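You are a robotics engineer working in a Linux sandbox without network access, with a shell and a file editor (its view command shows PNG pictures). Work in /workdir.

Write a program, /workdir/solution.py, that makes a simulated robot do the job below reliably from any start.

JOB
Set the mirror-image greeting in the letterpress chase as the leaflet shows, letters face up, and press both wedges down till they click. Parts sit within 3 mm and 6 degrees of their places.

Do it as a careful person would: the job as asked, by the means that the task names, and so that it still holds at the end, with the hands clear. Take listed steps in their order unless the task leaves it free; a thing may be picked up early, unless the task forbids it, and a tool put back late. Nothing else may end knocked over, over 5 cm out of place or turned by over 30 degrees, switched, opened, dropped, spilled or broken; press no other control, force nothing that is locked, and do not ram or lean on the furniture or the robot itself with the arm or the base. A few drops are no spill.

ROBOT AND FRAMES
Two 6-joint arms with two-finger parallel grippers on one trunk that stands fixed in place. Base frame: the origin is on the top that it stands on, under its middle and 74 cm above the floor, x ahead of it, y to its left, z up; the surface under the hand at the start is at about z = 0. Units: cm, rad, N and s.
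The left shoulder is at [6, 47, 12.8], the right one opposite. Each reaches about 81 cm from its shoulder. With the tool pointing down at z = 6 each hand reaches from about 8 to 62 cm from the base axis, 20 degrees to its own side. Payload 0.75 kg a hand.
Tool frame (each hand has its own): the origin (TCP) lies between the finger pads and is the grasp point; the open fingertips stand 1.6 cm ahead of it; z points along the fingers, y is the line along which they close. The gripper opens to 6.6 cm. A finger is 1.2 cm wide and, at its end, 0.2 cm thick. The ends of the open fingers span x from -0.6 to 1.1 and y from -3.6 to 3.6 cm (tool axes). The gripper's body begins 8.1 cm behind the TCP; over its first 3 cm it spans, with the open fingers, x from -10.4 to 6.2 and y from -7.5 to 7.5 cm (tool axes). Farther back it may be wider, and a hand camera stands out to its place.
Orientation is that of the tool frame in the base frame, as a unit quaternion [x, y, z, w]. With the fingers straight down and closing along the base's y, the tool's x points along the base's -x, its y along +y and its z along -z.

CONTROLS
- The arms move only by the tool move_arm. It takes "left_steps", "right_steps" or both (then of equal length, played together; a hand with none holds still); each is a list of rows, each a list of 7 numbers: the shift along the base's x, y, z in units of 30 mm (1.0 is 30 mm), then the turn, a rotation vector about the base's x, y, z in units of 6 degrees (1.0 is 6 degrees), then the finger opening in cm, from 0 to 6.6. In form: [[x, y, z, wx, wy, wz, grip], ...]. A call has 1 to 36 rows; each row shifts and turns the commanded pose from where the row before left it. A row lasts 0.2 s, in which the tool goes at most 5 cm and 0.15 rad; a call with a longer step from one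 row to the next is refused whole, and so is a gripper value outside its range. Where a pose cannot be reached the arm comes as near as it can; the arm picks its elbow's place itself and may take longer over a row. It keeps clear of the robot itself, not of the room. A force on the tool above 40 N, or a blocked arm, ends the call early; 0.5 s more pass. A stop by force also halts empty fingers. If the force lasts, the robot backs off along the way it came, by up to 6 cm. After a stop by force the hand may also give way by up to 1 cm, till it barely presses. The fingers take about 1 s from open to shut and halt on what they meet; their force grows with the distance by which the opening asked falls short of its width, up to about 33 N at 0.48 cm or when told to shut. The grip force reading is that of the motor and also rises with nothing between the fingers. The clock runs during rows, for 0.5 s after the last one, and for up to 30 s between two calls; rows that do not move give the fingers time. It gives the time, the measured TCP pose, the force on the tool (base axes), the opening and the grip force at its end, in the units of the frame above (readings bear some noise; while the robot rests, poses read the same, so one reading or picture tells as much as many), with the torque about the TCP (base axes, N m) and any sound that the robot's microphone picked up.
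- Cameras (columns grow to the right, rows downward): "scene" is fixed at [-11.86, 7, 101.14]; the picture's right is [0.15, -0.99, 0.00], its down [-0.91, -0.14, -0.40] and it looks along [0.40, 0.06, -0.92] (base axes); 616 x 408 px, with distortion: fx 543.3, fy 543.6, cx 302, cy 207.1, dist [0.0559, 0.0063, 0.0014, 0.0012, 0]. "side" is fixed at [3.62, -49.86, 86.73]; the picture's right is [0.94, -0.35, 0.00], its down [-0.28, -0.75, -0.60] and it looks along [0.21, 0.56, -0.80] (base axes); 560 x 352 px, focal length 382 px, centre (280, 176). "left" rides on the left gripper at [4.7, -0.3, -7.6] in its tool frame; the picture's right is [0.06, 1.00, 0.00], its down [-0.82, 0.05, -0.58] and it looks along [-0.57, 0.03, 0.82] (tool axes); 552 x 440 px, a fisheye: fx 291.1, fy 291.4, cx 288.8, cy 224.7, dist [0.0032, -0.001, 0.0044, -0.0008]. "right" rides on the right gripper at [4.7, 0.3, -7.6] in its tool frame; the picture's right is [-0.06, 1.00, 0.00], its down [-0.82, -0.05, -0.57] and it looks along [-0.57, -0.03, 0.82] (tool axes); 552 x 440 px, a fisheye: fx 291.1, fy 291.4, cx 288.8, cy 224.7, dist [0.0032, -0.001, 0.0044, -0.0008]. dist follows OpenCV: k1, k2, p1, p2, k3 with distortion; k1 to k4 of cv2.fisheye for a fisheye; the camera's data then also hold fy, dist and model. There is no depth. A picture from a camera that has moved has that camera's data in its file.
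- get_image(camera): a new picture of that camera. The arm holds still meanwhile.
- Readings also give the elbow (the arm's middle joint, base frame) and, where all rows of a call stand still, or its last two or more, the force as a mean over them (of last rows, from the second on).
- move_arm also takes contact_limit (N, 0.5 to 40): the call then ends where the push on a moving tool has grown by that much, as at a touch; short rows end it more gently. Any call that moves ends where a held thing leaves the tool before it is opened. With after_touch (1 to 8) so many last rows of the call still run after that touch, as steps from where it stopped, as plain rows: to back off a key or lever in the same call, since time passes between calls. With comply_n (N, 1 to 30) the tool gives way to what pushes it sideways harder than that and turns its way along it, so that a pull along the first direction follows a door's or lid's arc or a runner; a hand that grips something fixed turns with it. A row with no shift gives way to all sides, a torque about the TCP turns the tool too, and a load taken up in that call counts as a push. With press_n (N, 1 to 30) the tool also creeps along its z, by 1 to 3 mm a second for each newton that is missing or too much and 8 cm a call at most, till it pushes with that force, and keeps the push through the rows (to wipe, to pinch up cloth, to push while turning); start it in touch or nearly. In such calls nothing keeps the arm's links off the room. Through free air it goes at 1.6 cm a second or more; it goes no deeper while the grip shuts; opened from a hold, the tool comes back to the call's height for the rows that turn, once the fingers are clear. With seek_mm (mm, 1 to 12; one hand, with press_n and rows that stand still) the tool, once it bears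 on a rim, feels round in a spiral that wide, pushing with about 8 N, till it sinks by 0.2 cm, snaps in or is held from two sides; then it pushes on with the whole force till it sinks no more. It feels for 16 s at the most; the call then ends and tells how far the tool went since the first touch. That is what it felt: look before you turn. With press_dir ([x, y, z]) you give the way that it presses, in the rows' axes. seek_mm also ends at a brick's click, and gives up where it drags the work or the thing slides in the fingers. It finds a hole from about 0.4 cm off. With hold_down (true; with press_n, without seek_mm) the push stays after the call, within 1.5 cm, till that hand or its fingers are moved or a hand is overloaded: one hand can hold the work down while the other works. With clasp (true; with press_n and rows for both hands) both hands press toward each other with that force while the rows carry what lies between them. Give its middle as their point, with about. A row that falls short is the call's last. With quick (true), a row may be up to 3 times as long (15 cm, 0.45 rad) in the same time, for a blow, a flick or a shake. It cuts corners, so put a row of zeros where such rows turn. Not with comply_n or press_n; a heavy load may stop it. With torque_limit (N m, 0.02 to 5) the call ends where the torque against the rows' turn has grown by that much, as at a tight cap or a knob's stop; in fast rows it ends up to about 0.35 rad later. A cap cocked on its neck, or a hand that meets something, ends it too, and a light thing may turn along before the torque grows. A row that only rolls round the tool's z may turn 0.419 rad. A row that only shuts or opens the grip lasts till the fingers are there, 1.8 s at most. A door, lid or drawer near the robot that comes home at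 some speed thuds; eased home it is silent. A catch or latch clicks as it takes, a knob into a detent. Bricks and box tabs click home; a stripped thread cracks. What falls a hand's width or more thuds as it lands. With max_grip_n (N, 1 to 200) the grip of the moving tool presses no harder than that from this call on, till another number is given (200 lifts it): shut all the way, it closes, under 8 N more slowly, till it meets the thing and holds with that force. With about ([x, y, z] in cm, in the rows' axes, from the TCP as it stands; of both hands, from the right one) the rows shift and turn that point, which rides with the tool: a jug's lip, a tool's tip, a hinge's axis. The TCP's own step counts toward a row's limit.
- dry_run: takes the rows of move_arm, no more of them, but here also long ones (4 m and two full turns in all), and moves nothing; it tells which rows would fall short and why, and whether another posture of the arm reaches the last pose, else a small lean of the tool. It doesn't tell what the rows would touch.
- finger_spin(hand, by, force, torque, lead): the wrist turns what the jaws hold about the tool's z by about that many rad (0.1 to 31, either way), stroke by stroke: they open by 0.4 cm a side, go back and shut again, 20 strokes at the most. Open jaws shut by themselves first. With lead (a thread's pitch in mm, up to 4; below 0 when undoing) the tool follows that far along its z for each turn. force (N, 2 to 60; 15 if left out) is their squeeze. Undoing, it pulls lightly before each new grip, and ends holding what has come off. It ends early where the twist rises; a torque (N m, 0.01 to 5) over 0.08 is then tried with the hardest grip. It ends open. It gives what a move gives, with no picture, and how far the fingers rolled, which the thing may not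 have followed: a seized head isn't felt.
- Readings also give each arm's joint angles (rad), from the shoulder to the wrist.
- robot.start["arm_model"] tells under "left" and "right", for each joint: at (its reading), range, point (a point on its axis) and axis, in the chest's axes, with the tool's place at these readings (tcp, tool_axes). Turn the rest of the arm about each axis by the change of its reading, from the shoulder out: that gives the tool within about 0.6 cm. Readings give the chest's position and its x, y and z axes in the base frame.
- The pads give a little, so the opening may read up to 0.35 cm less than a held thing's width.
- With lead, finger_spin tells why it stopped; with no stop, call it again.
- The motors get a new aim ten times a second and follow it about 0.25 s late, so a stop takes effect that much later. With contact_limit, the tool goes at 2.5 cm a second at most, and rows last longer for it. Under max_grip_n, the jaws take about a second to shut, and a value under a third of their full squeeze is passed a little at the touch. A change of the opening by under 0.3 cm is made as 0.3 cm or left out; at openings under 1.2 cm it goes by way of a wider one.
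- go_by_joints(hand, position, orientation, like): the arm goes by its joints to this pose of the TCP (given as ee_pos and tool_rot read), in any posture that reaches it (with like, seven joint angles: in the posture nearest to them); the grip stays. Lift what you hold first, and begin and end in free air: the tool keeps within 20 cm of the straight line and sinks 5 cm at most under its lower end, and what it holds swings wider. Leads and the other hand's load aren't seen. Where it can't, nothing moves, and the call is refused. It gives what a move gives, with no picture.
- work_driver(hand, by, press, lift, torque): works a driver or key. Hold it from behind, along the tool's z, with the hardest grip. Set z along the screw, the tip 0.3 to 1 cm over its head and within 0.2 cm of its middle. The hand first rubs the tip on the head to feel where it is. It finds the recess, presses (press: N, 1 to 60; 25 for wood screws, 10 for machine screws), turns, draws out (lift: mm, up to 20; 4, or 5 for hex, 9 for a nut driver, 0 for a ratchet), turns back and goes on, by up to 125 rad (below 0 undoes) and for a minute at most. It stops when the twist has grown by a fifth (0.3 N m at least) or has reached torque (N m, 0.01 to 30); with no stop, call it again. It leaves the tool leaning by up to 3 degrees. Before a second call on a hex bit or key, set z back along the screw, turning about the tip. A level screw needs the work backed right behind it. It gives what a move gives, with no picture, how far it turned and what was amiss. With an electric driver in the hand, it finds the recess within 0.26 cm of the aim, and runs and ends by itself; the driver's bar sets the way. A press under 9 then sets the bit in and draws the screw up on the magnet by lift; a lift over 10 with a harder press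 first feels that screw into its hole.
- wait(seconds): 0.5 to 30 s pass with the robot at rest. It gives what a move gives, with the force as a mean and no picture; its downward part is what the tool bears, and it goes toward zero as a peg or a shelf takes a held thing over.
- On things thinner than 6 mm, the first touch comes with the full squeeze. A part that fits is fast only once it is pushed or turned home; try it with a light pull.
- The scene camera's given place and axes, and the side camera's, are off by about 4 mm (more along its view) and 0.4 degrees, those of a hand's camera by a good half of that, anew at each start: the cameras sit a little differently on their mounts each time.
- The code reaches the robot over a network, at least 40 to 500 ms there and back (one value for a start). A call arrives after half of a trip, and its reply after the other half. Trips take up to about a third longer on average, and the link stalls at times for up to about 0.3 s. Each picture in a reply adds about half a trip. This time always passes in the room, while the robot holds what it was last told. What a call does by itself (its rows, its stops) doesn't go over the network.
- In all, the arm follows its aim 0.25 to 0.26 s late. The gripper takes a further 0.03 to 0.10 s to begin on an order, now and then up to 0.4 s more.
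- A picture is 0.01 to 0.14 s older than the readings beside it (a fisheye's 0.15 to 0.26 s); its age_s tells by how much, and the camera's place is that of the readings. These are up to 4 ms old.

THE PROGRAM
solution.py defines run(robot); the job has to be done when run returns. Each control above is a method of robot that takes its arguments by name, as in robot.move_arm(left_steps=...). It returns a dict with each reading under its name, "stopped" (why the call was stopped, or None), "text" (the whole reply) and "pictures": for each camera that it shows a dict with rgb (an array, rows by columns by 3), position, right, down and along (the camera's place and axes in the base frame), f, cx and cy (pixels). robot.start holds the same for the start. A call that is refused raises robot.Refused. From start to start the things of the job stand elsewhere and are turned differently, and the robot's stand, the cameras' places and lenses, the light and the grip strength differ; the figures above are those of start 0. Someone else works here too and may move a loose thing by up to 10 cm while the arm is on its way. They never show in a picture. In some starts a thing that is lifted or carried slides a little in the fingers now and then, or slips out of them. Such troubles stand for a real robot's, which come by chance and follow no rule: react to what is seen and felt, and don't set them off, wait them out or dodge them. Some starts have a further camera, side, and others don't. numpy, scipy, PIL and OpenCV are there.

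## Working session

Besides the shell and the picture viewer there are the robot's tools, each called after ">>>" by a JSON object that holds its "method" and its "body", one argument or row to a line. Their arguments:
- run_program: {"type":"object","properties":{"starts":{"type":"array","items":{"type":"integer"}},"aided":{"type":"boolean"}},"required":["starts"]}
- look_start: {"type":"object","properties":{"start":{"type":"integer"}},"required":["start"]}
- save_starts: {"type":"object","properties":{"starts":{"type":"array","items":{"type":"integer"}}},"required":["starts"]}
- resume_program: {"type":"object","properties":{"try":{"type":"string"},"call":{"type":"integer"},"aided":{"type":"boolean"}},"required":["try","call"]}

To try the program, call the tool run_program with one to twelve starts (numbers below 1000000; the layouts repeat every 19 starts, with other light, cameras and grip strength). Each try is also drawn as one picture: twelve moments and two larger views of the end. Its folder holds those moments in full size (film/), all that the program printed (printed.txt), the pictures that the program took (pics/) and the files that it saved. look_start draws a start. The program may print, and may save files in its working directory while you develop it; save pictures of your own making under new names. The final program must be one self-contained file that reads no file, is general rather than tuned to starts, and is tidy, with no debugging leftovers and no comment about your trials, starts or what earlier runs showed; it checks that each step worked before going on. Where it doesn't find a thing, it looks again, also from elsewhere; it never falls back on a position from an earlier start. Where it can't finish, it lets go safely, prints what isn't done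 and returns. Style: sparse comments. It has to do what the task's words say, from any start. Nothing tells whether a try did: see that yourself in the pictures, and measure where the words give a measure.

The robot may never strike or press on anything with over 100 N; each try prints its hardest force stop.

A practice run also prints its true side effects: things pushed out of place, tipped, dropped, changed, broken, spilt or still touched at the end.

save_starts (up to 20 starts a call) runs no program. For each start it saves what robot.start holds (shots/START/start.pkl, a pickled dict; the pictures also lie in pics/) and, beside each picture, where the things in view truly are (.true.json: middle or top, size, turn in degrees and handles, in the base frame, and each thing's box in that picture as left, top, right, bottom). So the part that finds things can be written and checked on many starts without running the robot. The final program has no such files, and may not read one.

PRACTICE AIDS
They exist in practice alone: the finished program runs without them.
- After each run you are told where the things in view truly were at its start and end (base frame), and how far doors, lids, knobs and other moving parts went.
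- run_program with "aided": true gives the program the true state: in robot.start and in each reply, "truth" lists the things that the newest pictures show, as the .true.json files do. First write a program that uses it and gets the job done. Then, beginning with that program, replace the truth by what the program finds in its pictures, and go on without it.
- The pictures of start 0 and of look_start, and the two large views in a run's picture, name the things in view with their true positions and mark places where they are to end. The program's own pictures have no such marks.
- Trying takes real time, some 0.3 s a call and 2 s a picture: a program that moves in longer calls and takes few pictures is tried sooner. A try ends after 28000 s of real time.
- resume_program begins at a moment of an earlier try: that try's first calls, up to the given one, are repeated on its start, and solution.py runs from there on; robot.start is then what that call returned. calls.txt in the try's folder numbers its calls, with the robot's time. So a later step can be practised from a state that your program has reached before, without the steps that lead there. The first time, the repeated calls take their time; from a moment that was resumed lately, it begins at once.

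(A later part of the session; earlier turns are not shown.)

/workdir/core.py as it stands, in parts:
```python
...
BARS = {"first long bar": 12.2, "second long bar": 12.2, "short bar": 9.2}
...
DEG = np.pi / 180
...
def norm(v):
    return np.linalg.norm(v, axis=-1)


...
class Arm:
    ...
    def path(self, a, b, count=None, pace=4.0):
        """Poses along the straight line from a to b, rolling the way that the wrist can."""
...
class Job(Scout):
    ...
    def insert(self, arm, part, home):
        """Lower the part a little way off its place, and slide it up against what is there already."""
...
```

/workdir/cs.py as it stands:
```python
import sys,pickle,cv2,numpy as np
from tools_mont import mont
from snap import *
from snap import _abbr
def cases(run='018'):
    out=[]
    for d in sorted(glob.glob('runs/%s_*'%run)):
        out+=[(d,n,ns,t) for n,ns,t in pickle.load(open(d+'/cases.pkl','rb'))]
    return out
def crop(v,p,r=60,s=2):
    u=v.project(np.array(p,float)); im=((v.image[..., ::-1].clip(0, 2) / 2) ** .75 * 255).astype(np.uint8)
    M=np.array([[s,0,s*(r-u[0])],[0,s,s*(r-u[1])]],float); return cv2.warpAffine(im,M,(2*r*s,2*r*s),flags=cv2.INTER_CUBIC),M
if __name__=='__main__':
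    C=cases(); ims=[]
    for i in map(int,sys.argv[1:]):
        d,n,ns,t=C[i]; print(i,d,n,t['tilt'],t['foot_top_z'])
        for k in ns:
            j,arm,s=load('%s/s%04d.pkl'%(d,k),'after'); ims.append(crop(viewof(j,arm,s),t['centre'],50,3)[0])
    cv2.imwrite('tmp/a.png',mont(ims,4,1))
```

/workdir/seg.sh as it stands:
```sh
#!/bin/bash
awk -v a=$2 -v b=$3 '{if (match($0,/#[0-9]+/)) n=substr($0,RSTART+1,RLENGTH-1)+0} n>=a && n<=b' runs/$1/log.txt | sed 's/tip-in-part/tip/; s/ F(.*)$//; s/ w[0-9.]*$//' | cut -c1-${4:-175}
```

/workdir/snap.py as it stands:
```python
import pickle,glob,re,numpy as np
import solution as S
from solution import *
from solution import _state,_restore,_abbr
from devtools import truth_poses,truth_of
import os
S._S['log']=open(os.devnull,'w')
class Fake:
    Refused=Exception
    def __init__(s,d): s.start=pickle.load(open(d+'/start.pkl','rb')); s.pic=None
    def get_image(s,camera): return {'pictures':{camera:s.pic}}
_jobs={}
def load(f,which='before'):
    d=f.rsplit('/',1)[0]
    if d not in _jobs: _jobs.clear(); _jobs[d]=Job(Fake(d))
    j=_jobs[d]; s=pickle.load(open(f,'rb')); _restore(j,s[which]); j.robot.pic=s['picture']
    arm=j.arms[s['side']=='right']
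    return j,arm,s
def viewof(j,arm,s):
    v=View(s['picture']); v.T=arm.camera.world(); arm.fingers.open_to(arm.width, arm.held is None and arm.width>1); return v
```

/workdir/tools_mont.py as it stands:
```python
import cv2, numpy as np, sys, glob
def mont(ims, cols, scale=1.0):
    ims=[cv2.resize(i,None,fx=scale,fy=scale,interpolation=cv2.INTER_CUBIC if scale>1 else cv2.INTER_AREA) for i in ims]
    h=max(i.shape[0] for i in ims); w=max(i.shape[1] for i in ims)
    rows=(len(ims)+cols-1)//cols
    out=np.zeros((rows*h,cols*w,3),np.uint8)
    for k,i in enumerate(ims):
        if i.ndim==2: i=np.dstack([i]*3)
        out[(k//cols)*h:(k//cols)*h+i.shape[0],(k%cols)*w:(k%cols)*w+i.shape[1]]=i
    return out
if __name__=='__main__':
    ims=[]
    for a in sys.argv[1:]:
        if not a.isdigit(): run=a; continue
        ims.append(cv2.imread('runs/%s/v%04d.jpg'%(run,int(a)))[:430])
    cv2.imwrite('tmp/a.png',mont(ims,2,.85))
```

View /workdir/tmp/a.png

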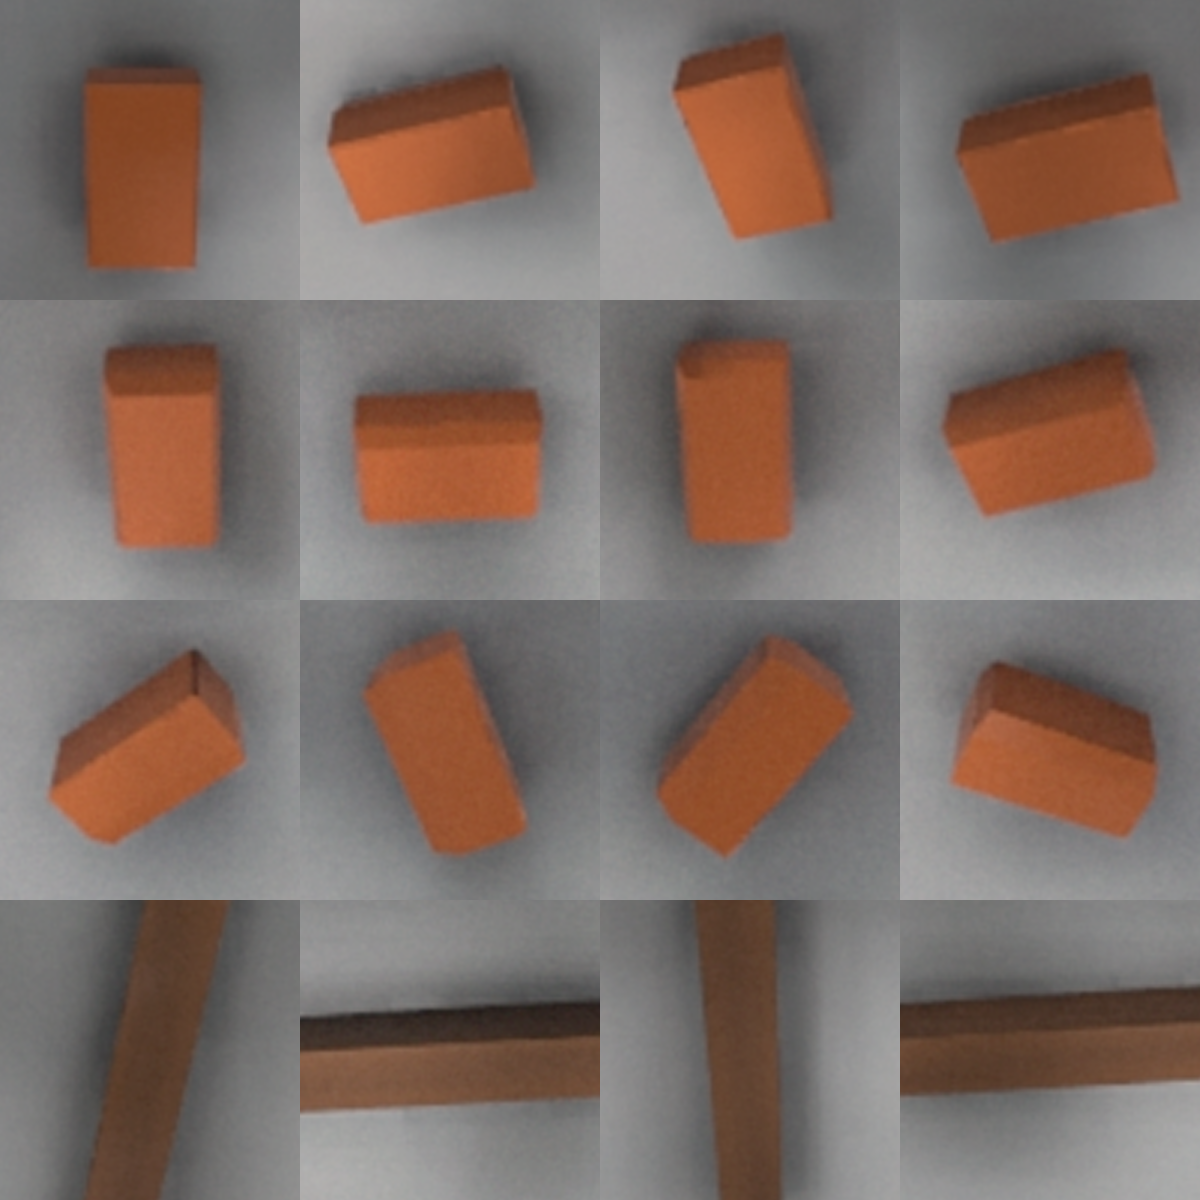

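```bash
cd /workdir && python cs.py 4 9 15 33
```

```text
4 runs/018_start135 T 90 [0.0, 2.0]
9 runs/018_start135 O 180 [0.0, 2.3]
15 runs/018_start138 flower 90 [0.0, 2.9]
33 runs/018_start146 heart 18 [2.4, 5.7]
```

View /workdir/tmp/a.png

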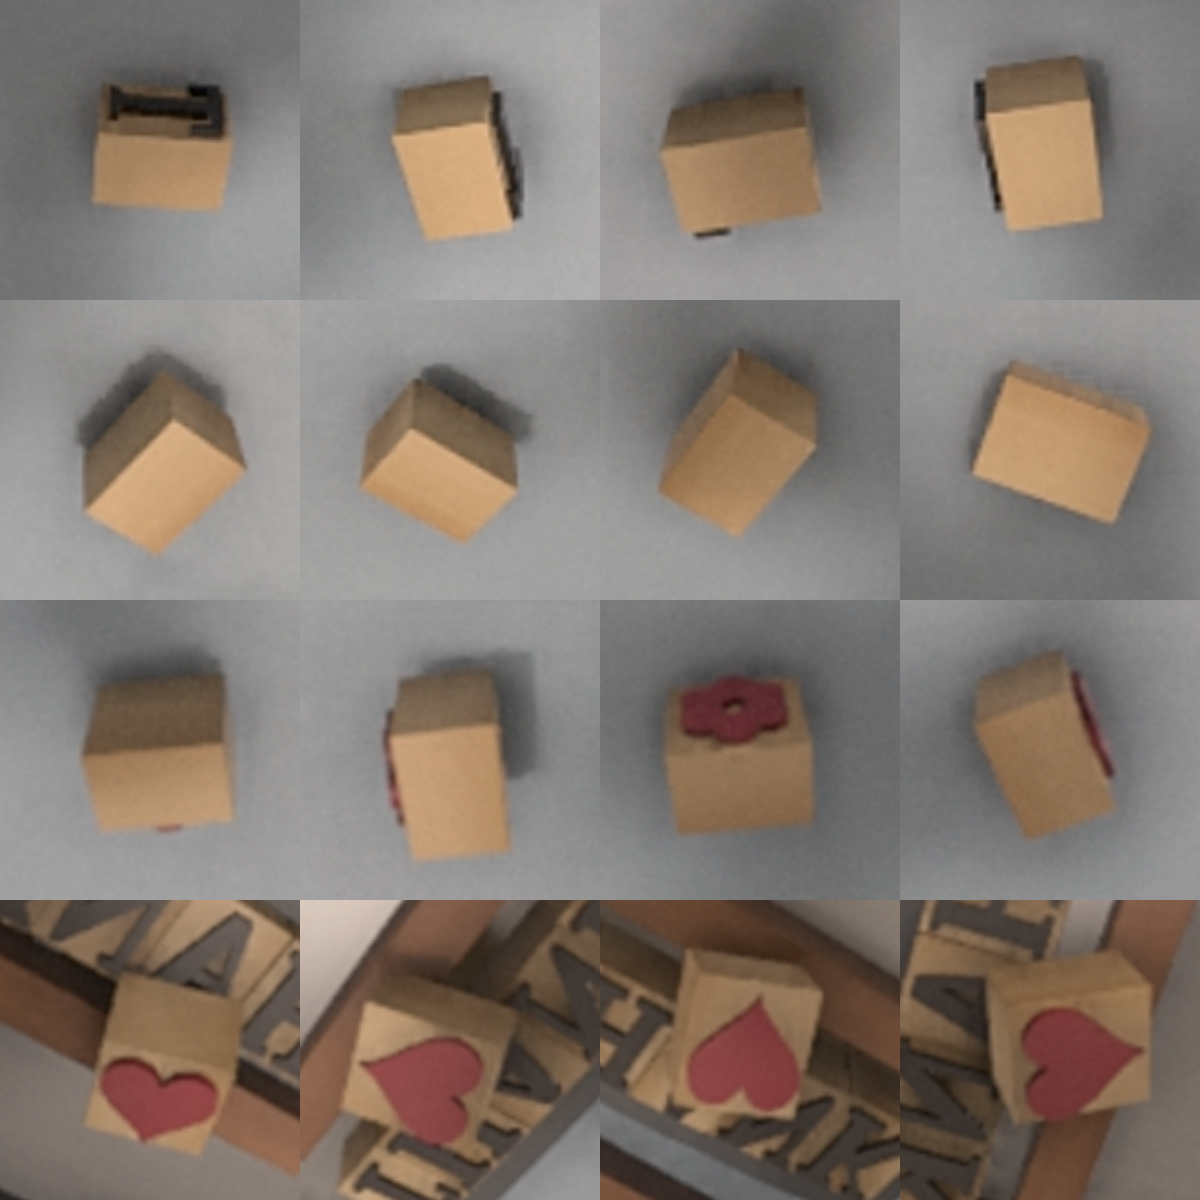

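```bash
cd /workdir && python - <<'E'
import pickle,numpy as np
np.set_printoptions(suppress=True,precision=2,linewidth=200)
s=pickle.load(open('runs/018_start146/start.pkl','rb'))
m=s['arm_model']['left']
for a,r,p,x in zip(m['at'],m['range'],m['point'],m['axis']): print(a,r,p,x)
print(m['tcp'],m['tool_axes'])
for r in pickle.load(open('runs/018_start146/rec.pkl','rb')):
    if 286<=r[0]<=316: print(r[0],r[1][0],'cmd',r[2],'q',r[3],'tip',r[5])
E
./seg.sh 018_start146 286 310 200 | grep -v look
python - <<'E'
import os; os.chdir('/workdir')
import sys; sys.path.insert(0,'.')
from cs import *
C=cases(); ims=[]
for i in (16,24,45):
    d,n,ns,t=C[i]
    for k in ns:
        j,arm,s=load('%s/s%04d.pkl'%(d,k),'after'); v=viewof(j,arm,s)
        L=BARS[n]/2-.6; a=t['yaw']*DEG; ends=[np.array(t['centre'])+sg*L*np.array([np.cos(a),np.sin(a),0]) for sg in (1,-1)]
        e=min(ends,key=lambda e:norm(e-v.eye)); ims.append(crop(v,e,30,4)[0])
cv2.imwrite('tmp/a.png',mont(ims,4,1))
E
```

```text
0.73321 [-3.05433, 3.05433] [6.0, 47.0, -4.8] [0.0, 0.0, -1.0]
0.2159 [-1.81514, 1.22173] [6.0, 47.0, 0.0] [0.6693, 0.743, 0.0]
0.0 [0.0, 0.0] [6.0, 47.0, 0.0] [0.0, 0.0, 0.0]
1.34129 [0.03491, 3.10669] [15.1, 38.81, 28.03] [0.6693, 0.743, 0.0]
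0.0007 [-3.05433, 3.05433] [29.96, 25.42, 28.3] [-0.743, 0.6692, -0.0136]
1.59925 [-1.8326, 2.19911] [37.39, 18.73, 28.44] [0.6693, 0.743, -0.0007]
0.72833 [-3.05433, 3.05433] [37.26, 18.83, 17.96] [0.0115, -0.0095, 0.9999]
[37.16, 18.92, 8.47] [[-0.9999, 0.0041, 0.0108], [0.0042, 0.9999, 0.0094], [-0.0107, 0.0095, -0.9999]]
286 l cmd [ 1.18  0.54  1.23  0.11  1.44 -2.01] q [ 1.18  0.55  1.24  0.11  1.44 -2.01] tip [22.07  1.83  8.08]
287 l cmd [ 1.67 -0.14  2.17 -0.15  0.79  0.1 ] q [ 1.66 -0.12  2.18 -0.14  0.79  0.09] tip [ 4.95 13.17  8.43]
289 l cmd [ 0.87  0.36  1.51 -0.16  1.18  0.48] q [ 0.87  0.36  1.53 -0.16  1.17  0.48] tip [37.44 14.06  7.74]
290 l cmd [ 1.66  0.26  1.68 -0.13  1.18  1.58] q [ 1.66  0.26  1.68 -0.13  1.18  1.58] tip [3.98 5.87 8.15]
292 l cmd [ 0.58  0.32  1.65 -0.23  0.86  0.39] q [ 0.58  0.3   1.66 -0.21  0.88  0.39] tip [47.97 23.85  7.36]
294 l cmd [ 0.57  0.38  1.73 -0.27  0.75  0.41] q [ 0.57  0.37  1.72 -0.23  0.77  0.39] tip [48.2  24.46  3.03]
296 l cmd [ 0.57  0.41  1.75 -0.28  0.7   0.43] q [ 0.57  0.39  1.74 -0.24  0.72  0.4 ] tip [48.26 24.56  1.41]
297 l cmd [ 0.57  0.41  1.75 -0.28  0.7   0.43] q [ 0.57  0.39  1.75 -0.25  0.71  0.41] tip [48.3  24.53  1.39]
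298 l cmd [ 0.57  0.31  1.67 -0.26  0.84  0.4 ] q [ 0.57  0.34  1.66 -0.23  0.86  0.38] tip [48.7  24.26  5.93]
300 l cmd [ 1.5   0.09  2.24 -2.43  0.15  2.43] q [ 1.5   0.08  2.23 -2.29  0.11  2.3 ] tip [13.97  0.51  8.66]
305 l cmd [ 1.23  0.63  1.14 -3.06 -1.33  1.98] q [ 1.23  0.63  1.14 -3.06 -1.33  1.98] tip [22.5  -3.81  6.68]
308 l cmd [ 1.22  0.64  1.14 -3.06 -1.33  1.99] q [ 1.22  0.64  1.15 -3.06 -1.32  1.99] tip [23.05 -3.54  6.01]
311 l cmd [ 1.21  0.64  1.15 -3.06 -1.32  1.99] q [ 1.21  0.65  1.16 -3.06 -1.32  1.99] tip [23.48 -3.19  5.38]
314 l cmd [ 1.2   0.65  1.16 -3.06 -1.32  1.99] q [ 1.2   0.65  1.16 -3.06 -1.32  1.99] tip [24.04 -2.9   5.06]
316 l cmd [ 1.19  0.65  1.17 -3.06 -1.31  1.99] q [ 1.19  0.66  1.17 -3.06 -1.31  1.99] tip [24.6  -2.51  4.4 ]
  #286 go l (22.0 2.0 8.2) miss(0.17 0.04 -0.10) (0.0 -0.0 -0.0)
  #287 go l (4.7 12.9 8.2) miss(-0.31 0.21 0.23) (-0.5 0.2 0.2)
  #289 go l (37.7 14.1 8.2) miss(0.06 -0.25 -0.50) (0.4 0.2 0.2)
   #290 move_arm says: left hand out of reach, approached as far as the arm can: row 12 (row 12: the arm would meet the robot's body; short by 2.7 cm and 0.035 rad)
  #290 go l (-1.5 4.5 8.2) miss(-1.40 5.52 -0.05) (0.0 -0.0 -3.5)
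DROP U False [283, 285, 288, 291] {'name': 'type letter u block', 'centre': [4.5, 5.6, 1.1], 'size': [2.2, 3.0, 2.3], 'yaw': 24.0, 'tilt': 90, 'foot_top_z': [0.0, 2.2]}
  plans [(1.7, 'l', 'in'), (2.2, 'l', 'in'), (3.0, 'l', 'in')]
#291 t511 PICK left O (-0.0 0.0 3.0)lean16 yaw-0
  #292 go l (48.3 24.5 6.2) miss(0.64 -0.29 1.16) (-1.1 0.4 0.0)
  #294 go l (48.3 24.6 3.1) miss(0.11 -0.07 -0.07) (-0.4 0.3 -0.1)
  #296 go l (48.3 24.6 1.4) miss(0.02 -0.02 0.01) (-0.2 0.2 -0.3)
  #297 grip 0.0 -> 2.89 f33
  #298 go l (48.3 24.5 6.2) miss(0.27 0.40 -0.27) (0.2 0.3 -0.0)
  #300 go l (14.9 0.3 9.0) miss(-0.25 -0.90 -0.34) (1.9 1.9 -1.4)
   #301 move_arm says: left hand out of reach, approached as far as the arm can: row 3 (row 3: the arm can't take that pose from this posture; short by 3.2 cm and 0.0 rad)
#302 t531 LOSE O
   #304 move_arm says: left hand out of reach, approached as far as the arm can: row 24 (row 24: joint 4 at its end (1 is at the shoulder); short by 0.2 cm and 0.07 rad)
  #305 go l (22.7 -3.9 8.2) miss(-0.12 -0.23 -1.52) (-5.8 11.4 31.3)
   #307 move_arm says: left hand out of reach, approached as far as the arm can: row 1 (row 1: joint 4 at its end (1 is at the shoulder); short by 0.6 cm and 0.07 rad)
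  #308 go l (14.4 0.3 8.2) miss(3.86 8.68 -2.19) (-12.1 4.0 -57.0)
   #310 move_arm says: left hand out of reach, approached as far as the arm can: row 1 (row 1: joint 4 at its end (1 is at the shoulder); short by 0.6 cm and 0.07 rad)
```

View /workdir/tmp/a.png

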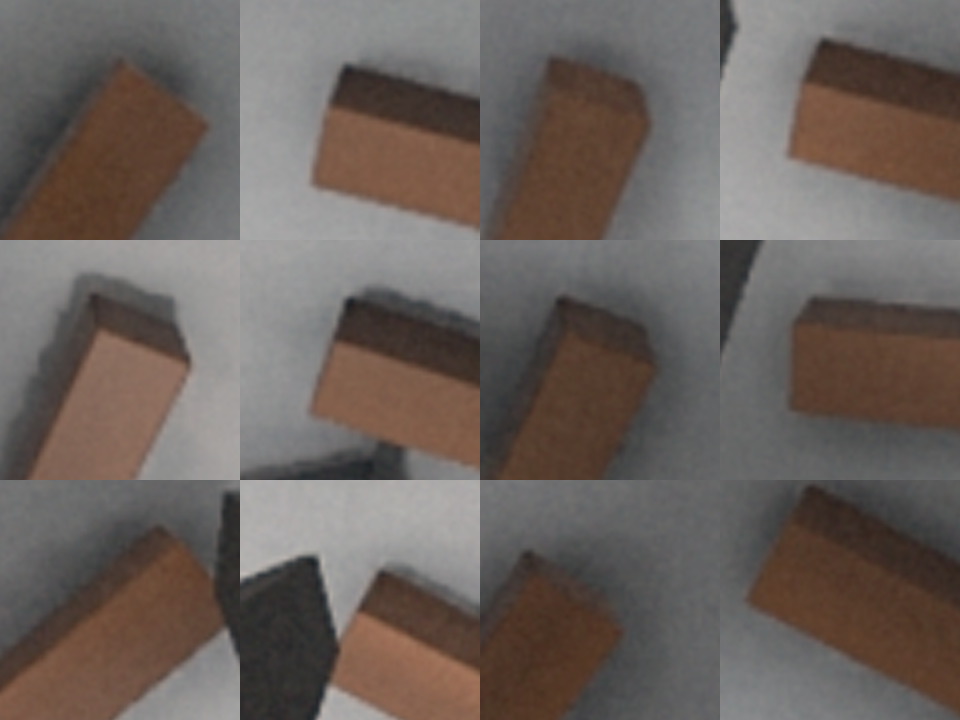

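```bash
cd /workdir && cp final_v6.py solution.py && ls && wc -l src/*.py && cat src/job.py
```

```text
a1.py
a10.py
a11.py
a12.py
a13.py
a14.py
a2.py
a3.py
a4.py
a5.py
a6.py
a7.py
a8.py
a9.py
b1.py
b2.py
build.sh
c1.py
c2.py
c3.py
c4.py
c5.py
c6.py
core.py
cs.py
d1.py
d2.py
d3.py
d4.py
d5.py
d6.py
d7.py
dev.py
devtools.py
ed.py
final_v6.py
k1.py
k2.py
k3.py
k4.py
kin.py
pics
runs
seg.sh
shots
slides.py
snap.py
solution.py
src
src_v1
src_v2
src_v3
src_v4
src_v5
src_v6
start0
sumlog.py
tmp
tools_mont.py
vis0.py
vis1.py
worst.sh
  251 src/arm.py
  113 src/devtail.py
   22 src/exp_ctl.py
   47 src/exp_drop.py
   18 src/exp_ident.py
   42 src/glyphs.py
   17 src/head.py
  441 src/job.py
  160 src/plan.py
  609 src/see.py
  185 src/world.py
 1905 total


# ---------------------------------------------------------------- the job

LEANS = span(24, 8) * DEG
MAX_LEAN = 31 * DEG
GRIP_DEPTH = 0.7
PUSH_GAP = 0.65
WAYS = {"along": -X, "up": Y}


def layout():
    """Each part's pose in the chase, in the leaflet's order, packed into the corner where the first line begins."""
    places, (left, y) = {}, (-INNER[0], INNER[1])
    for line, bar in zip(LINES, BARS):
        x = left
        for name in line:
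            width = GLYPHS[name][0]
            places[name] = pose((x + width / 2, y - BLOCK_DEPTH / 2, BED))
            x += width
        y -= BLOCK_DEPTH + BAR_SIDE
        places[bar] = pose((left + BARS[bar] / 2, y + BAR_SIDE / 2, BED))
    x = left + BARS["first long bar"] + BAR_SIDE
    places["short bar"] = pose((x - BAR_SIDE / 2, INNER[1] - BARS["short bar"] / 2, BED), Z * np.pi / 2)
    places["long wedge"] = pose(((LUGS[0][1][0] + LUGS[1][0][0]) / 2, (y - INNER[1]) / 2, BED))
    places["short wedge"] = pose(((x + INNER[0]) / 2, (LUGS[2][1][1] + LUGS[3][0][1]) / 2, BED), Z * np.pi / 2)
    return places


PLACES = layout()


def homes(part):
    return np.array([PLACES[part.name] @ pose(w=Z * a) for a in np.arange(0, 6, part.period)])


def offset(part, T):
    """Shift and turn of a pose in the chase from the part's place."""
    return min((difference(T, home) for home in homes(part)), key=lambda d: norm(d[3:]))


def lag(part, way):
    """How far a part in the chase has yet to go in one way."""
    off = offset(part, part.T)
    return 1.2 * abs(off[5]) - off[:3] @ WAYS[way]


def grips(part, any_way):
    """Tool poses in the part's frame: closing across its y, and if allowed its x, off its middle or askew."""
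    short = part.size[0] < 5
    turns = range(4) if any_way and short else (0, 2)
    spots = span(part.size[0] / 2 - 1.4, 1.5) if any_way and not short else [0]
    tilts = span(18, 18) * DEG if any_way and not short else [0]
    return np.array([pose((x, 0, part.size[2] - GRIP_DEPTH), X * tilt) @ tool_at((0, 0, 0), k * np.pi / 2, lean)
                     for x in spots for tilt in tilts for k in turns for lean in LEANS])


def gripped_width(part, grip):
    return part.size[np.abs(grip[..., :3, 1]).argmax(-1)]


def lean_of(T):
    return np.arccos(np.clip(-T[..., 2, 2], -1, 1))


class Job(Scout):
    def __init__(self, robot):
        super().__init__(robot)
        self.order = [self.parts[name] for name in PLACES]
        self.clicked, self.failed, self.tries = set(), [], collections.Counter()

    def run(self):
        for arm in self.arms:
            self.find_fingers(arm, View(self.robot.start["pictures"][arm.side]))
            arm.anchor()
        self.overview()
        for arm in self.arms[::-1]:
            self.calibrate(arm)
        self.find(self.order)
        self.map_room(self.picture("scene"))
        self.finish()

    def finish(self):
        for _ in range(100):
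            doubtful = [part for part in self.in_chase() if part.missed >= 3]
            todo = [part for part in self.order if not self.in_form(part)]
            loose = [self.parts[name] for name in WEDGES if name not in self.clicked]
            if doubtful:
                self.confirm(doubtful[0])
            elif todo:
                self.set(todo[0])
            elif not loose:
                return self.inspect(self.chase.T[:3, 3], self.chase)
            elif not self.pack(0.2 if self.tries[self.parts["short bar"], "up"] else -1):
                self.press(loose[0])
        raise Stuck("too many steps went wrong")

    def in_form(self, part):
        """True if pushing is all that the part needs."""
        if part not in self.in_chase():
            return False
        off = np.abs(offset(part, part.T))
        return off[:2].max() < (0.5 if part.name in WEDGES else 1.9) and off[2] < 0.4 and norm(off[3:]) < 14 * DEG

    def undone(self):
        def sits(part):
            return self.in_form(part) and norm(offset(part, part.T)[:2]) < 0.4 and abs(offset(part, part.T)[5]) < 6 * DEG

        return ([f"the {name} is not in its place" for name in PLACES if not sits(self.parts[name])]
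                + [f"the {name} has not clicked" for name in WEDGES if name not in self.clicked])

    def leave(self):
        """Let go of what is held and take both hands out of the way."""
        for arm in sorted(self.arms, key=lambda a: a in self.parked):
            with contextlib.suppress(Stuck, self.robot.Refused):
                if self.holds(arm):
                    self.abandon(arm)
            with contextlib.suppress(self.robot.Refused):
                if self.holds(arm):
                    arm.go(shifted(arm.T, -Z * arm.held.world()[2, 3]), contact_limit=10)
                    arm.set_grip(OPEN)
                self.park(arm)

    def set(self, part):
        """One step towards the part's place: pack the form, take out what is jammed or too early, or put the part in."""
        self.find([part])
        slack = 0.15 if part.name in WEDGES else 0.25 if part.name in list(BARS)[1:] else 0.45
        if self.pack(slack):
            return
        placed = [p for p in self.order if p in self.in_chase() and p is not part]
        jammed = [p for p in placed if p.name not in WEDGES and max(lag(p, way) for way in WAYS) > slack + 0.35]
        early = [p for p in placed if self.order.index(p) > self.order.index(part)]
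        if not jammed + early:
            self.move(part, True)
            if part in self.in_chase() and not self.seen(part):
                self.confirm(part)
        elif self.clicked:
            raise Stuck("the form is locked with a part out of place")
        elif not self.tries["check"]:
            self.tries["check"] += 1
            self.confirm((jammed + [part])[0])
        else:
            self.move(placed[-1], False)

    def confirm(self, part):
        wanted = (self.chase, part) if part.parent is self.chase else (part,)
        for height, roll in ((9, None), (8, 1.5), (12, -1)):
            self.inspect(part.world()[:3, 3], *wanted, height=height, roll=roll)
            if self.seen(part):
                return
        self.lose(part)

    # ---- choosing how

    def grip_costs(self, arm, T, options):
        """Cost of holding a part at each of the poses T in each of the ways."""
        tools = T[..., None, :, :] @ options
        cost = np.maximum(self.cost(arm, tools), self.cost(arm, raised(tools, TRAVEL))) + 6 * lean_of(options) ** 2
        for other, tool in self.failed:
            near = (norm(tip_of(tools) - tip_of(tool)) < 2) & (norm(norm(tools[..., :3, :3] - tool[:3, :3])) < 0.3)
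            cost += 15 * near * (other is arm)
        return cost

    def crowding(self, part, options, spread=2.0):
        tools = part.world() @ options @ TIP
        reach = gripped_width(part, options)[:, None] / 2
        fingers = np.array([tools[:, :3, 3] + s * (reach + out + 0.42 * up) * tools[:, :3, 1] + side * tools[:, :3, 0]
                            - up * tools[:, :3, 2] for s, out, up, side in grid((1, -1), (0.2, spread / 2), (0, 1), (-0.6, 0.6))])
        gap = np.min([b.clearance(fingers).min(0) for b in self.bodies() if b is not part], axis=0)
        return 40 * np.clip(0.1 - gap, 0, 1)

    def free_poses(self, part):
        points = grid(np.arange(15, 50, 3), np.arange(-24, 28, 3), [0])
        room = np.min([b.distance(points) for b in self.bodies() if b is not part]
                      + [norm(points - s) - 2 for s in self.spots] + [-self.intrusion(points) - 2], axis=0)
        points = points[room > min(part.size[:2].max() / 2 + 2.8, room.max() - 0.5)]
        return np.array([pose(p, Z * a) for p in points for a in np.arange(0, 360, 30) * DEG])

    def plans(self, part, inward):
        """Ways to take the part to its place, or else to a spot on the table from where that is easier."""
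        straight, any_way, places = grips(part, False), grips(part, True), homes(part)
        plans, into = [], {}
        for arm in self.arms:
            into[arm] = self.grip_costs(arm, self.chase.T @ places, straight)
            total = into[arm] + self.grip_costs(arm, part.world(), straight) + self.crowding(part, straight)
            plans += [(c + (arm in self.parked), arm, straight[j], self.chase, places[i])
                      for (i, j), c in np.ndenumerate(total) if inward]
        if min(map(first, plans), default=np.inf) > 8:
            stops = self.free_poses(part)
            onward = np.min([(self.grip_costs(a, stops, straight) + into[a].min(0)).min(1) for a in self.arms], 0)
            awkward = self.crowding(part, any_way) + 7 + 0.7 * np.abs(tip_of(any_way)[:, 0]) + 14 * np.abs(any_way[:, 2, 1])
            for arm in self.arms:
                taking = self.grip_costs(arm, part.world(), any_way) + awkward
                for j in taking.argsort()[:16]:
                    total = taking[j] + self.grip_costs(arm, stops, any_way[j:j + 1])[:, 0] + onward
                    plans.append((total.min(), arm, any_way[j], None, stops[total.argmin()]))
        return sorted(plans, key=first)

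    def move(self, part, inward):
        for _ in range(25):
            cost, arm, grip, parent, goal = self.plans(part, inward)[0]
            ends = part.world() @ grip, (parent.T @ goal if parent else goal) @ grip
            self.make_way(arm)
            beyond = [end for end in ends if not arm.can_reach(end)]
            if not beyond:
                break
            self.failed += [(arm, end) for end in beyond]
        if beyond or cost > 1e3:
            raise Stuck("cannot reach the " + part.name)
        if self.pick(arm, part, grip):
            self.tries.clear()
            done = self.insert(arm, part, goal) if parent else self.put_down(arm, part, goal)
            if not done and self.holds(arm):
                self.failed.append((arm, ends[1]))
                self.abandon(arm)

    # ---- handling

    def pick(self, arm, part, grip):
        width, planned = gripped_width(part, grip), part.world()
        spread = min((2.0, 1.4, 0.9), key=lambda s: self.crowding(part, grip[None], s)[0])
        reached = self.travel(arm, raised(planned @ grip, TRAVEL), width + spread)
        for height, tolerance in ((planned[2, 3] + part.size[2] + 1.0, spread / 6), (0, 0.15)):
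            if not self.look(arm, part):
                self.confirm(part)
                return False
            change = difference(part.world(), planned)
            if norm(change[:3]) > 2 or norm(change[3:]) > 0.25:
                return False
            if not (reached and arm.settle(raised(part.world() @ grip, height), tolerance)):
                self.failed.append((arm, planned @ grip))
                return False
        arm.set_grip(0)
        if not -0.45 < arm.width - width < 0.2:
            self.failed.append((arm, planned @ grip))
            arm.set_grip(width + spread)
            return False
        held = inv(arm.T) @ part.world()
        across = np.abs(held[1, :3]).argmax()
        held[:3, :3] = rot(np.cross(held[:3, across], Y) * np.sign(held[1, across])) @ held[:3, :3]
        held[1, 3] = 0
        part.reset(arm.tool, held, IN_HAND)
        arm.held = part
        arm.go(raised(arm.T, TRAVEL), pace=1.5)
        return self.holds(arm) and (self.look(arm, part) or True)

    def holds(self, arm):
        """False once the part has slipped out; it is then to be looked for below."""
        part = arm.held
        if part and arm.width < part.size.min() - 0.5:
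            arm.held = None
            self.lose(part)
        return arm.held is not None

    def carrier(self, arm, goal):
        """The tool pose that puts the held part at goal, or, if that has swivelled far, at a slant there."""
        tool = goal @ inv(arm.held.T)
        upright = unit(np.cross(Z, tool[:3, 2])) * max(lean_of(tool) - MAX_LEAN, 0)
        return pose(tip_of(tool), upright) @ shifted(tool, -tip_of(tool))

    def bring(self, arm, goal, tolerance):
        return self.holds(arm) and arm.settle(self.carrier(arm, goal), tolerance) and self.holds(arm)

    def release(self, arm, parent, spread):
        part = arm.held
        T = inv(parent.T) @ part.world() if parent else part.world()
        arm.relax()
        arm.set_grip(arm.width + spread)
        arm.held = None
        rest = BED + 0.12 * (part.name in WEDGES) if parent else 0
        part.reset(parent, pose((*T[:2, 3], rest), Z * yaw_of(T)), level(0.15, 3))
        arm.go(raised(arm.T, TRAVEL), pace=1.2)
        self.look(arm, part)
        return True

    def put_down(self, arm, part, goal):
        if not (self.travel(arm, raised(self.carrier(arm, goal), TRAVEL)) and self.holds(arm)):
            return False
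        self.look(arm, part)
        return self.bring(arm, shifted(goal, Z), 0.4) and self.bring(arm, goal, 0.15) and self.release(arm, None, 2)

    def abandon(self, arm):
        """Put the held part down wherever there is room."""
        part = arm.held
        stops = self.free_poses(part)
        costs = self.grip_costs(arm, np.array([self.carrier(arm, T) for T in stops]), np.eye(4)[None])[:, 0]
        for i in costs.argsort()[::7][:5]:
            if not self.holds(arm) or self.put_down(arm, part, stops[i]):
                return
        raise Stuck("could not put down the " + part.name)

    def insert(self, arm, part, home):
        """Lower the part a little way off its place, and slide it up against what is there already."""
        def at(x, y, z):
            return self.chase.T @ shifted(home, (x, y, z))

        def off():
            return offset(part, inv(self.chase.T) @ part.world())

        for _ in range(4):
            aside, snug, lift = self.approach(part)
            goal, hover = at(*aside, 0), 2.1 if part.name in WEDGES else 2.7
            tolerance = 0.2 if part.name in GLYPHS else 0.15 if part.name in BARS else 0.1
            if not (self.travel(arm, raised(self.carrier(arm, goal), TRAVEL)) and self.holds(arm)):
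                return False
            if not self.look(arm, self.chase, part) or norm((at(*aside, 0) - goal)[:3, 3]) > 2:
                continue
            if lean_of(goal @ inv(part.T)) > MAX_LEAN:
                return False
            if not (self.bring(arm, at(*aside, hover), 0.35) and self.look(arm, part)):
                continue
            aside, snug, lift = self.approach(part)
            if not self.bring(arm, at(*aside, hover), tolerance):
                continue
            if part.name in WEDGES:
                for x, y in ((0, 0), (0, -0.3), (0, 0.3), (0.3, 0), (-0.3, 0), (0, 0)):
                    if self.holds(arm) and off()[2] > lift + 0.25:
                        arm.go(self.carrier(arm, at(x, y, lift - 0.15)), pace=1, touching=True)
            elif self.bring(arm, at(*aside, lift), 0.2):
                for _ in range(2):
                    if self.holds(arm) and np.abs(off()[:2] - snug).max() > 0.2:
                        arm.go(self.carrier(arm, at(*snug, lift)), pace=1.2, touching=True)
            self.jostle(part)
            if self.holds(arm):
                self.look(arm, part)
                if apply(inv(self.chase.T) @ part.world(), part.corners[::2])[:, 2].max() < LUG_TOP + 0.1:
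                    return self.release(arm, self.chase, 0.7 if part.name in BARS else 1.3)
        return False

    def approach(self, part):
        """Where, from its place, the held part goes down, where it slides to, and how far above the bed."""
        x, y = (np.clip(max([0] + [lag(p, way) for p in self.in_chase() if self.in_form(p)]), 0, 0.45) for way in WAYS)
        tips = apply(inv(part.T), BLADE[:2])[:, 2].min()
        lift = max((RIM if part.name in LINES[0] else BED + BAR_SIDE) + 0.45 - BED - tips, 0.15)
        if part.name in GLYPHS:
            return (0.42 + x, -0.4 - y), (-0.08, 0.06), min(lift, 0.75)
        if part.name in WEDGES:
            return (0, 0), (0, 0), 0.5
        if part.name == "short bar":
            return (1.0 + min(x, 0.18), -0.45), (1.0 + min(x, 0.18), 0.08), 0.15
        return (0.45, -1.0 - min(y, 0.18)), (-0.08, -1.0 - min(y, 0.18)), 0.15

    def jostle(self, part):
        """Allow for what a push in the chase may shift."""
        self.chase.loosen(level(0.1, 0.5))
        for other in self.in_chase():
            other.loosen(level(0.15, 0.7) if other.name in BARS else level(0.07, 1))
        if part.parent is not self.chase:
            part.loosen(np.array(IN_HAND) / 2)

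    def pusher(self, tip, yaws):
        """The hand and the pose for putting the shut fingertips at a point."""
        options = np.array([tool_at(tip, yaw, lean) for yaw in yaws for lean in LEANS])
        costs = [self.grip_costs(arm, np.eye(4), options) + (arm in self.parked) for arm in self.arms]
        i, j = np.unravel_index(np.argmin(costs), np.shape(costs))
        return self.arms[i], options[j]

    def behind(self, part, T, way, gap):
        """The point for the fingertips, a gap behind the part at the pose T in the chase."""
        half = np.abs(PLACES[part.name][:3, :3] @ part.size) @ np.abs(WAYS[way]) / 2
        return apply(self.chase.T, [*(T[:3, 3] - WAYS[way] * (half + gap))[:2], BED + part.size[2] - 0.7])

    def can_shove(self, part, way):
        blade = [a * (0.12 + 0.42 * up) * WAYS[way] + b * np.cross(Z, WAYS[way]) + (up - 0.1) * Z
                 for a, b, up in grid((1, -1), (0.65, 0, -0.65), (0, 0.35, 0.7))]
        points = self.behind(part, part.T, way, PUSH_GAP) + blade @ self.chase.T[:3, :3].T
        clear = all(body.clearance(points).min() > 0 for body in self.bodies() if body is not part)
        return clear and self.in_form(part) and part.name not in WEDGES and self.tries[part, way] < 3

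    def pack(self, slack):
        """Push home the part that lags most and can be got at. False if none lags by more than slack."""
        lags = [(lag(part, way), part, way) for part in self.in_chase() for way in WAYS if self.can_shove(part, way)]
        most, part, way = max(lags, default=(0, None, None), key=first)
        if most > slack:
            self.tries[part, way] += 1
            self.shove(part, way)
        return most > slack

    def shove(self, part, way):
        """Push the part along an axis of the chase with the flat of the shut fingers until it is home."""
        def at(T, gap):
            return shifted(tool, self.behind(part, T, way, gap) - tip_of(tool))

        direction = WAYS[way]
        yaw = yaw_of(self.chase.T) + np.arctan2(-direction[0], direction[1])
        arm, tool = self.pusher(self.behind(part, part.T, way, PUSH_GAP), (yaw, yaw + np.pi))
        self.travel(arm, raised(tool, TRAVEL - 1), 0)
        if not self.look(arm, self.chase) or norm(tip_of(at(part.T, PUSH_GAP)) - tip_of(tool)) > 2:
            return self.confirm(part)
        if not (arm.settle(raised(at(part.T, PUSH_GAP), 3.7), 0.2) and arm.settle(at(part.T, PUSH_GAP), 0.15)):
            self.failed.append((arm, tool))
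            return self.confirm(part)
        home = shifted(part.T, direction * (direction @ (PLACES[part.name] - part.T)[:3, 3]))
        for _ in range(3):
            arm.go(at(home, 0.12), pace=0.5, touching=True)
            short = direction @ self.chase.T[:3, :3].T @ (self.behind(part, home, way, 0.3) - tip_of(arm.T))
            if short < -0.05:
                break
        part.reset(self.chase, shifted(home, -direction * max(short, 0)), level(0.15, 1.5))
        self.jostle(part)
        arm.go(at(home, 0.6), pace=1.2, touching=True)
        arm.go(raised(at(home, 0.6), TRAVEL), pace=1.5)
        arm.set_grip(OPEN)
        if not self.look(arm, part):
            self.confirm(part)

    def press(self, part):
        def top():
            return apply(part.world(), Z * part.size[2])

        self.tries[part, "press"] += 1
        if self.tries[part, "press"] > 4:
            raise Stuck(f"the {part.name} does not go down")
        arm, tool = self.pusher(top(), yaw_of(part.world()) + np.arange(4) * np.pi / 2)
        self.travel(arm, raised(tool, TRAVEL), 0)
        clicks = arm.clicks
        # The soft arm bears straight down when it is aimed a little towards its shoulder.
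        down = unit(0.35 * unit((arm.shoulder - top()) * [1, 1, 0]) - Z)
        if self.look(arm, self.chase) and arm.settle(shifted(tool, top() - tip_of(tool) - down * 0.6), 0.2):
            for force, rows in ((16, 14), (30, 24)):
                if arm.clicks == clicks:
                    arm.send([], rows, press_n=force, press_dir=down.tolist())
        arm.go(raised(arm.T, TRAVEL), pace=1.2)
        if arm.clicks > clicks:
            self.clicked.add(part.name)
            part.T = shifted(part.T, Z * (BED - part.T[2, 3]))
        else:
            self.failed.append((arm, tool))
            self.confirm(part)


def run(robot):
    job = Job(robot)
    try:
        job.run()
    except (Stuck, robot.Refused) as why:
        print("Stopped:", why)
    finally:
        job.leave()
    undone = job.undone()
    print("Not done: " + "; ".join(undone) if undone else "Done: the form is set and both wedges have clicked.")
```

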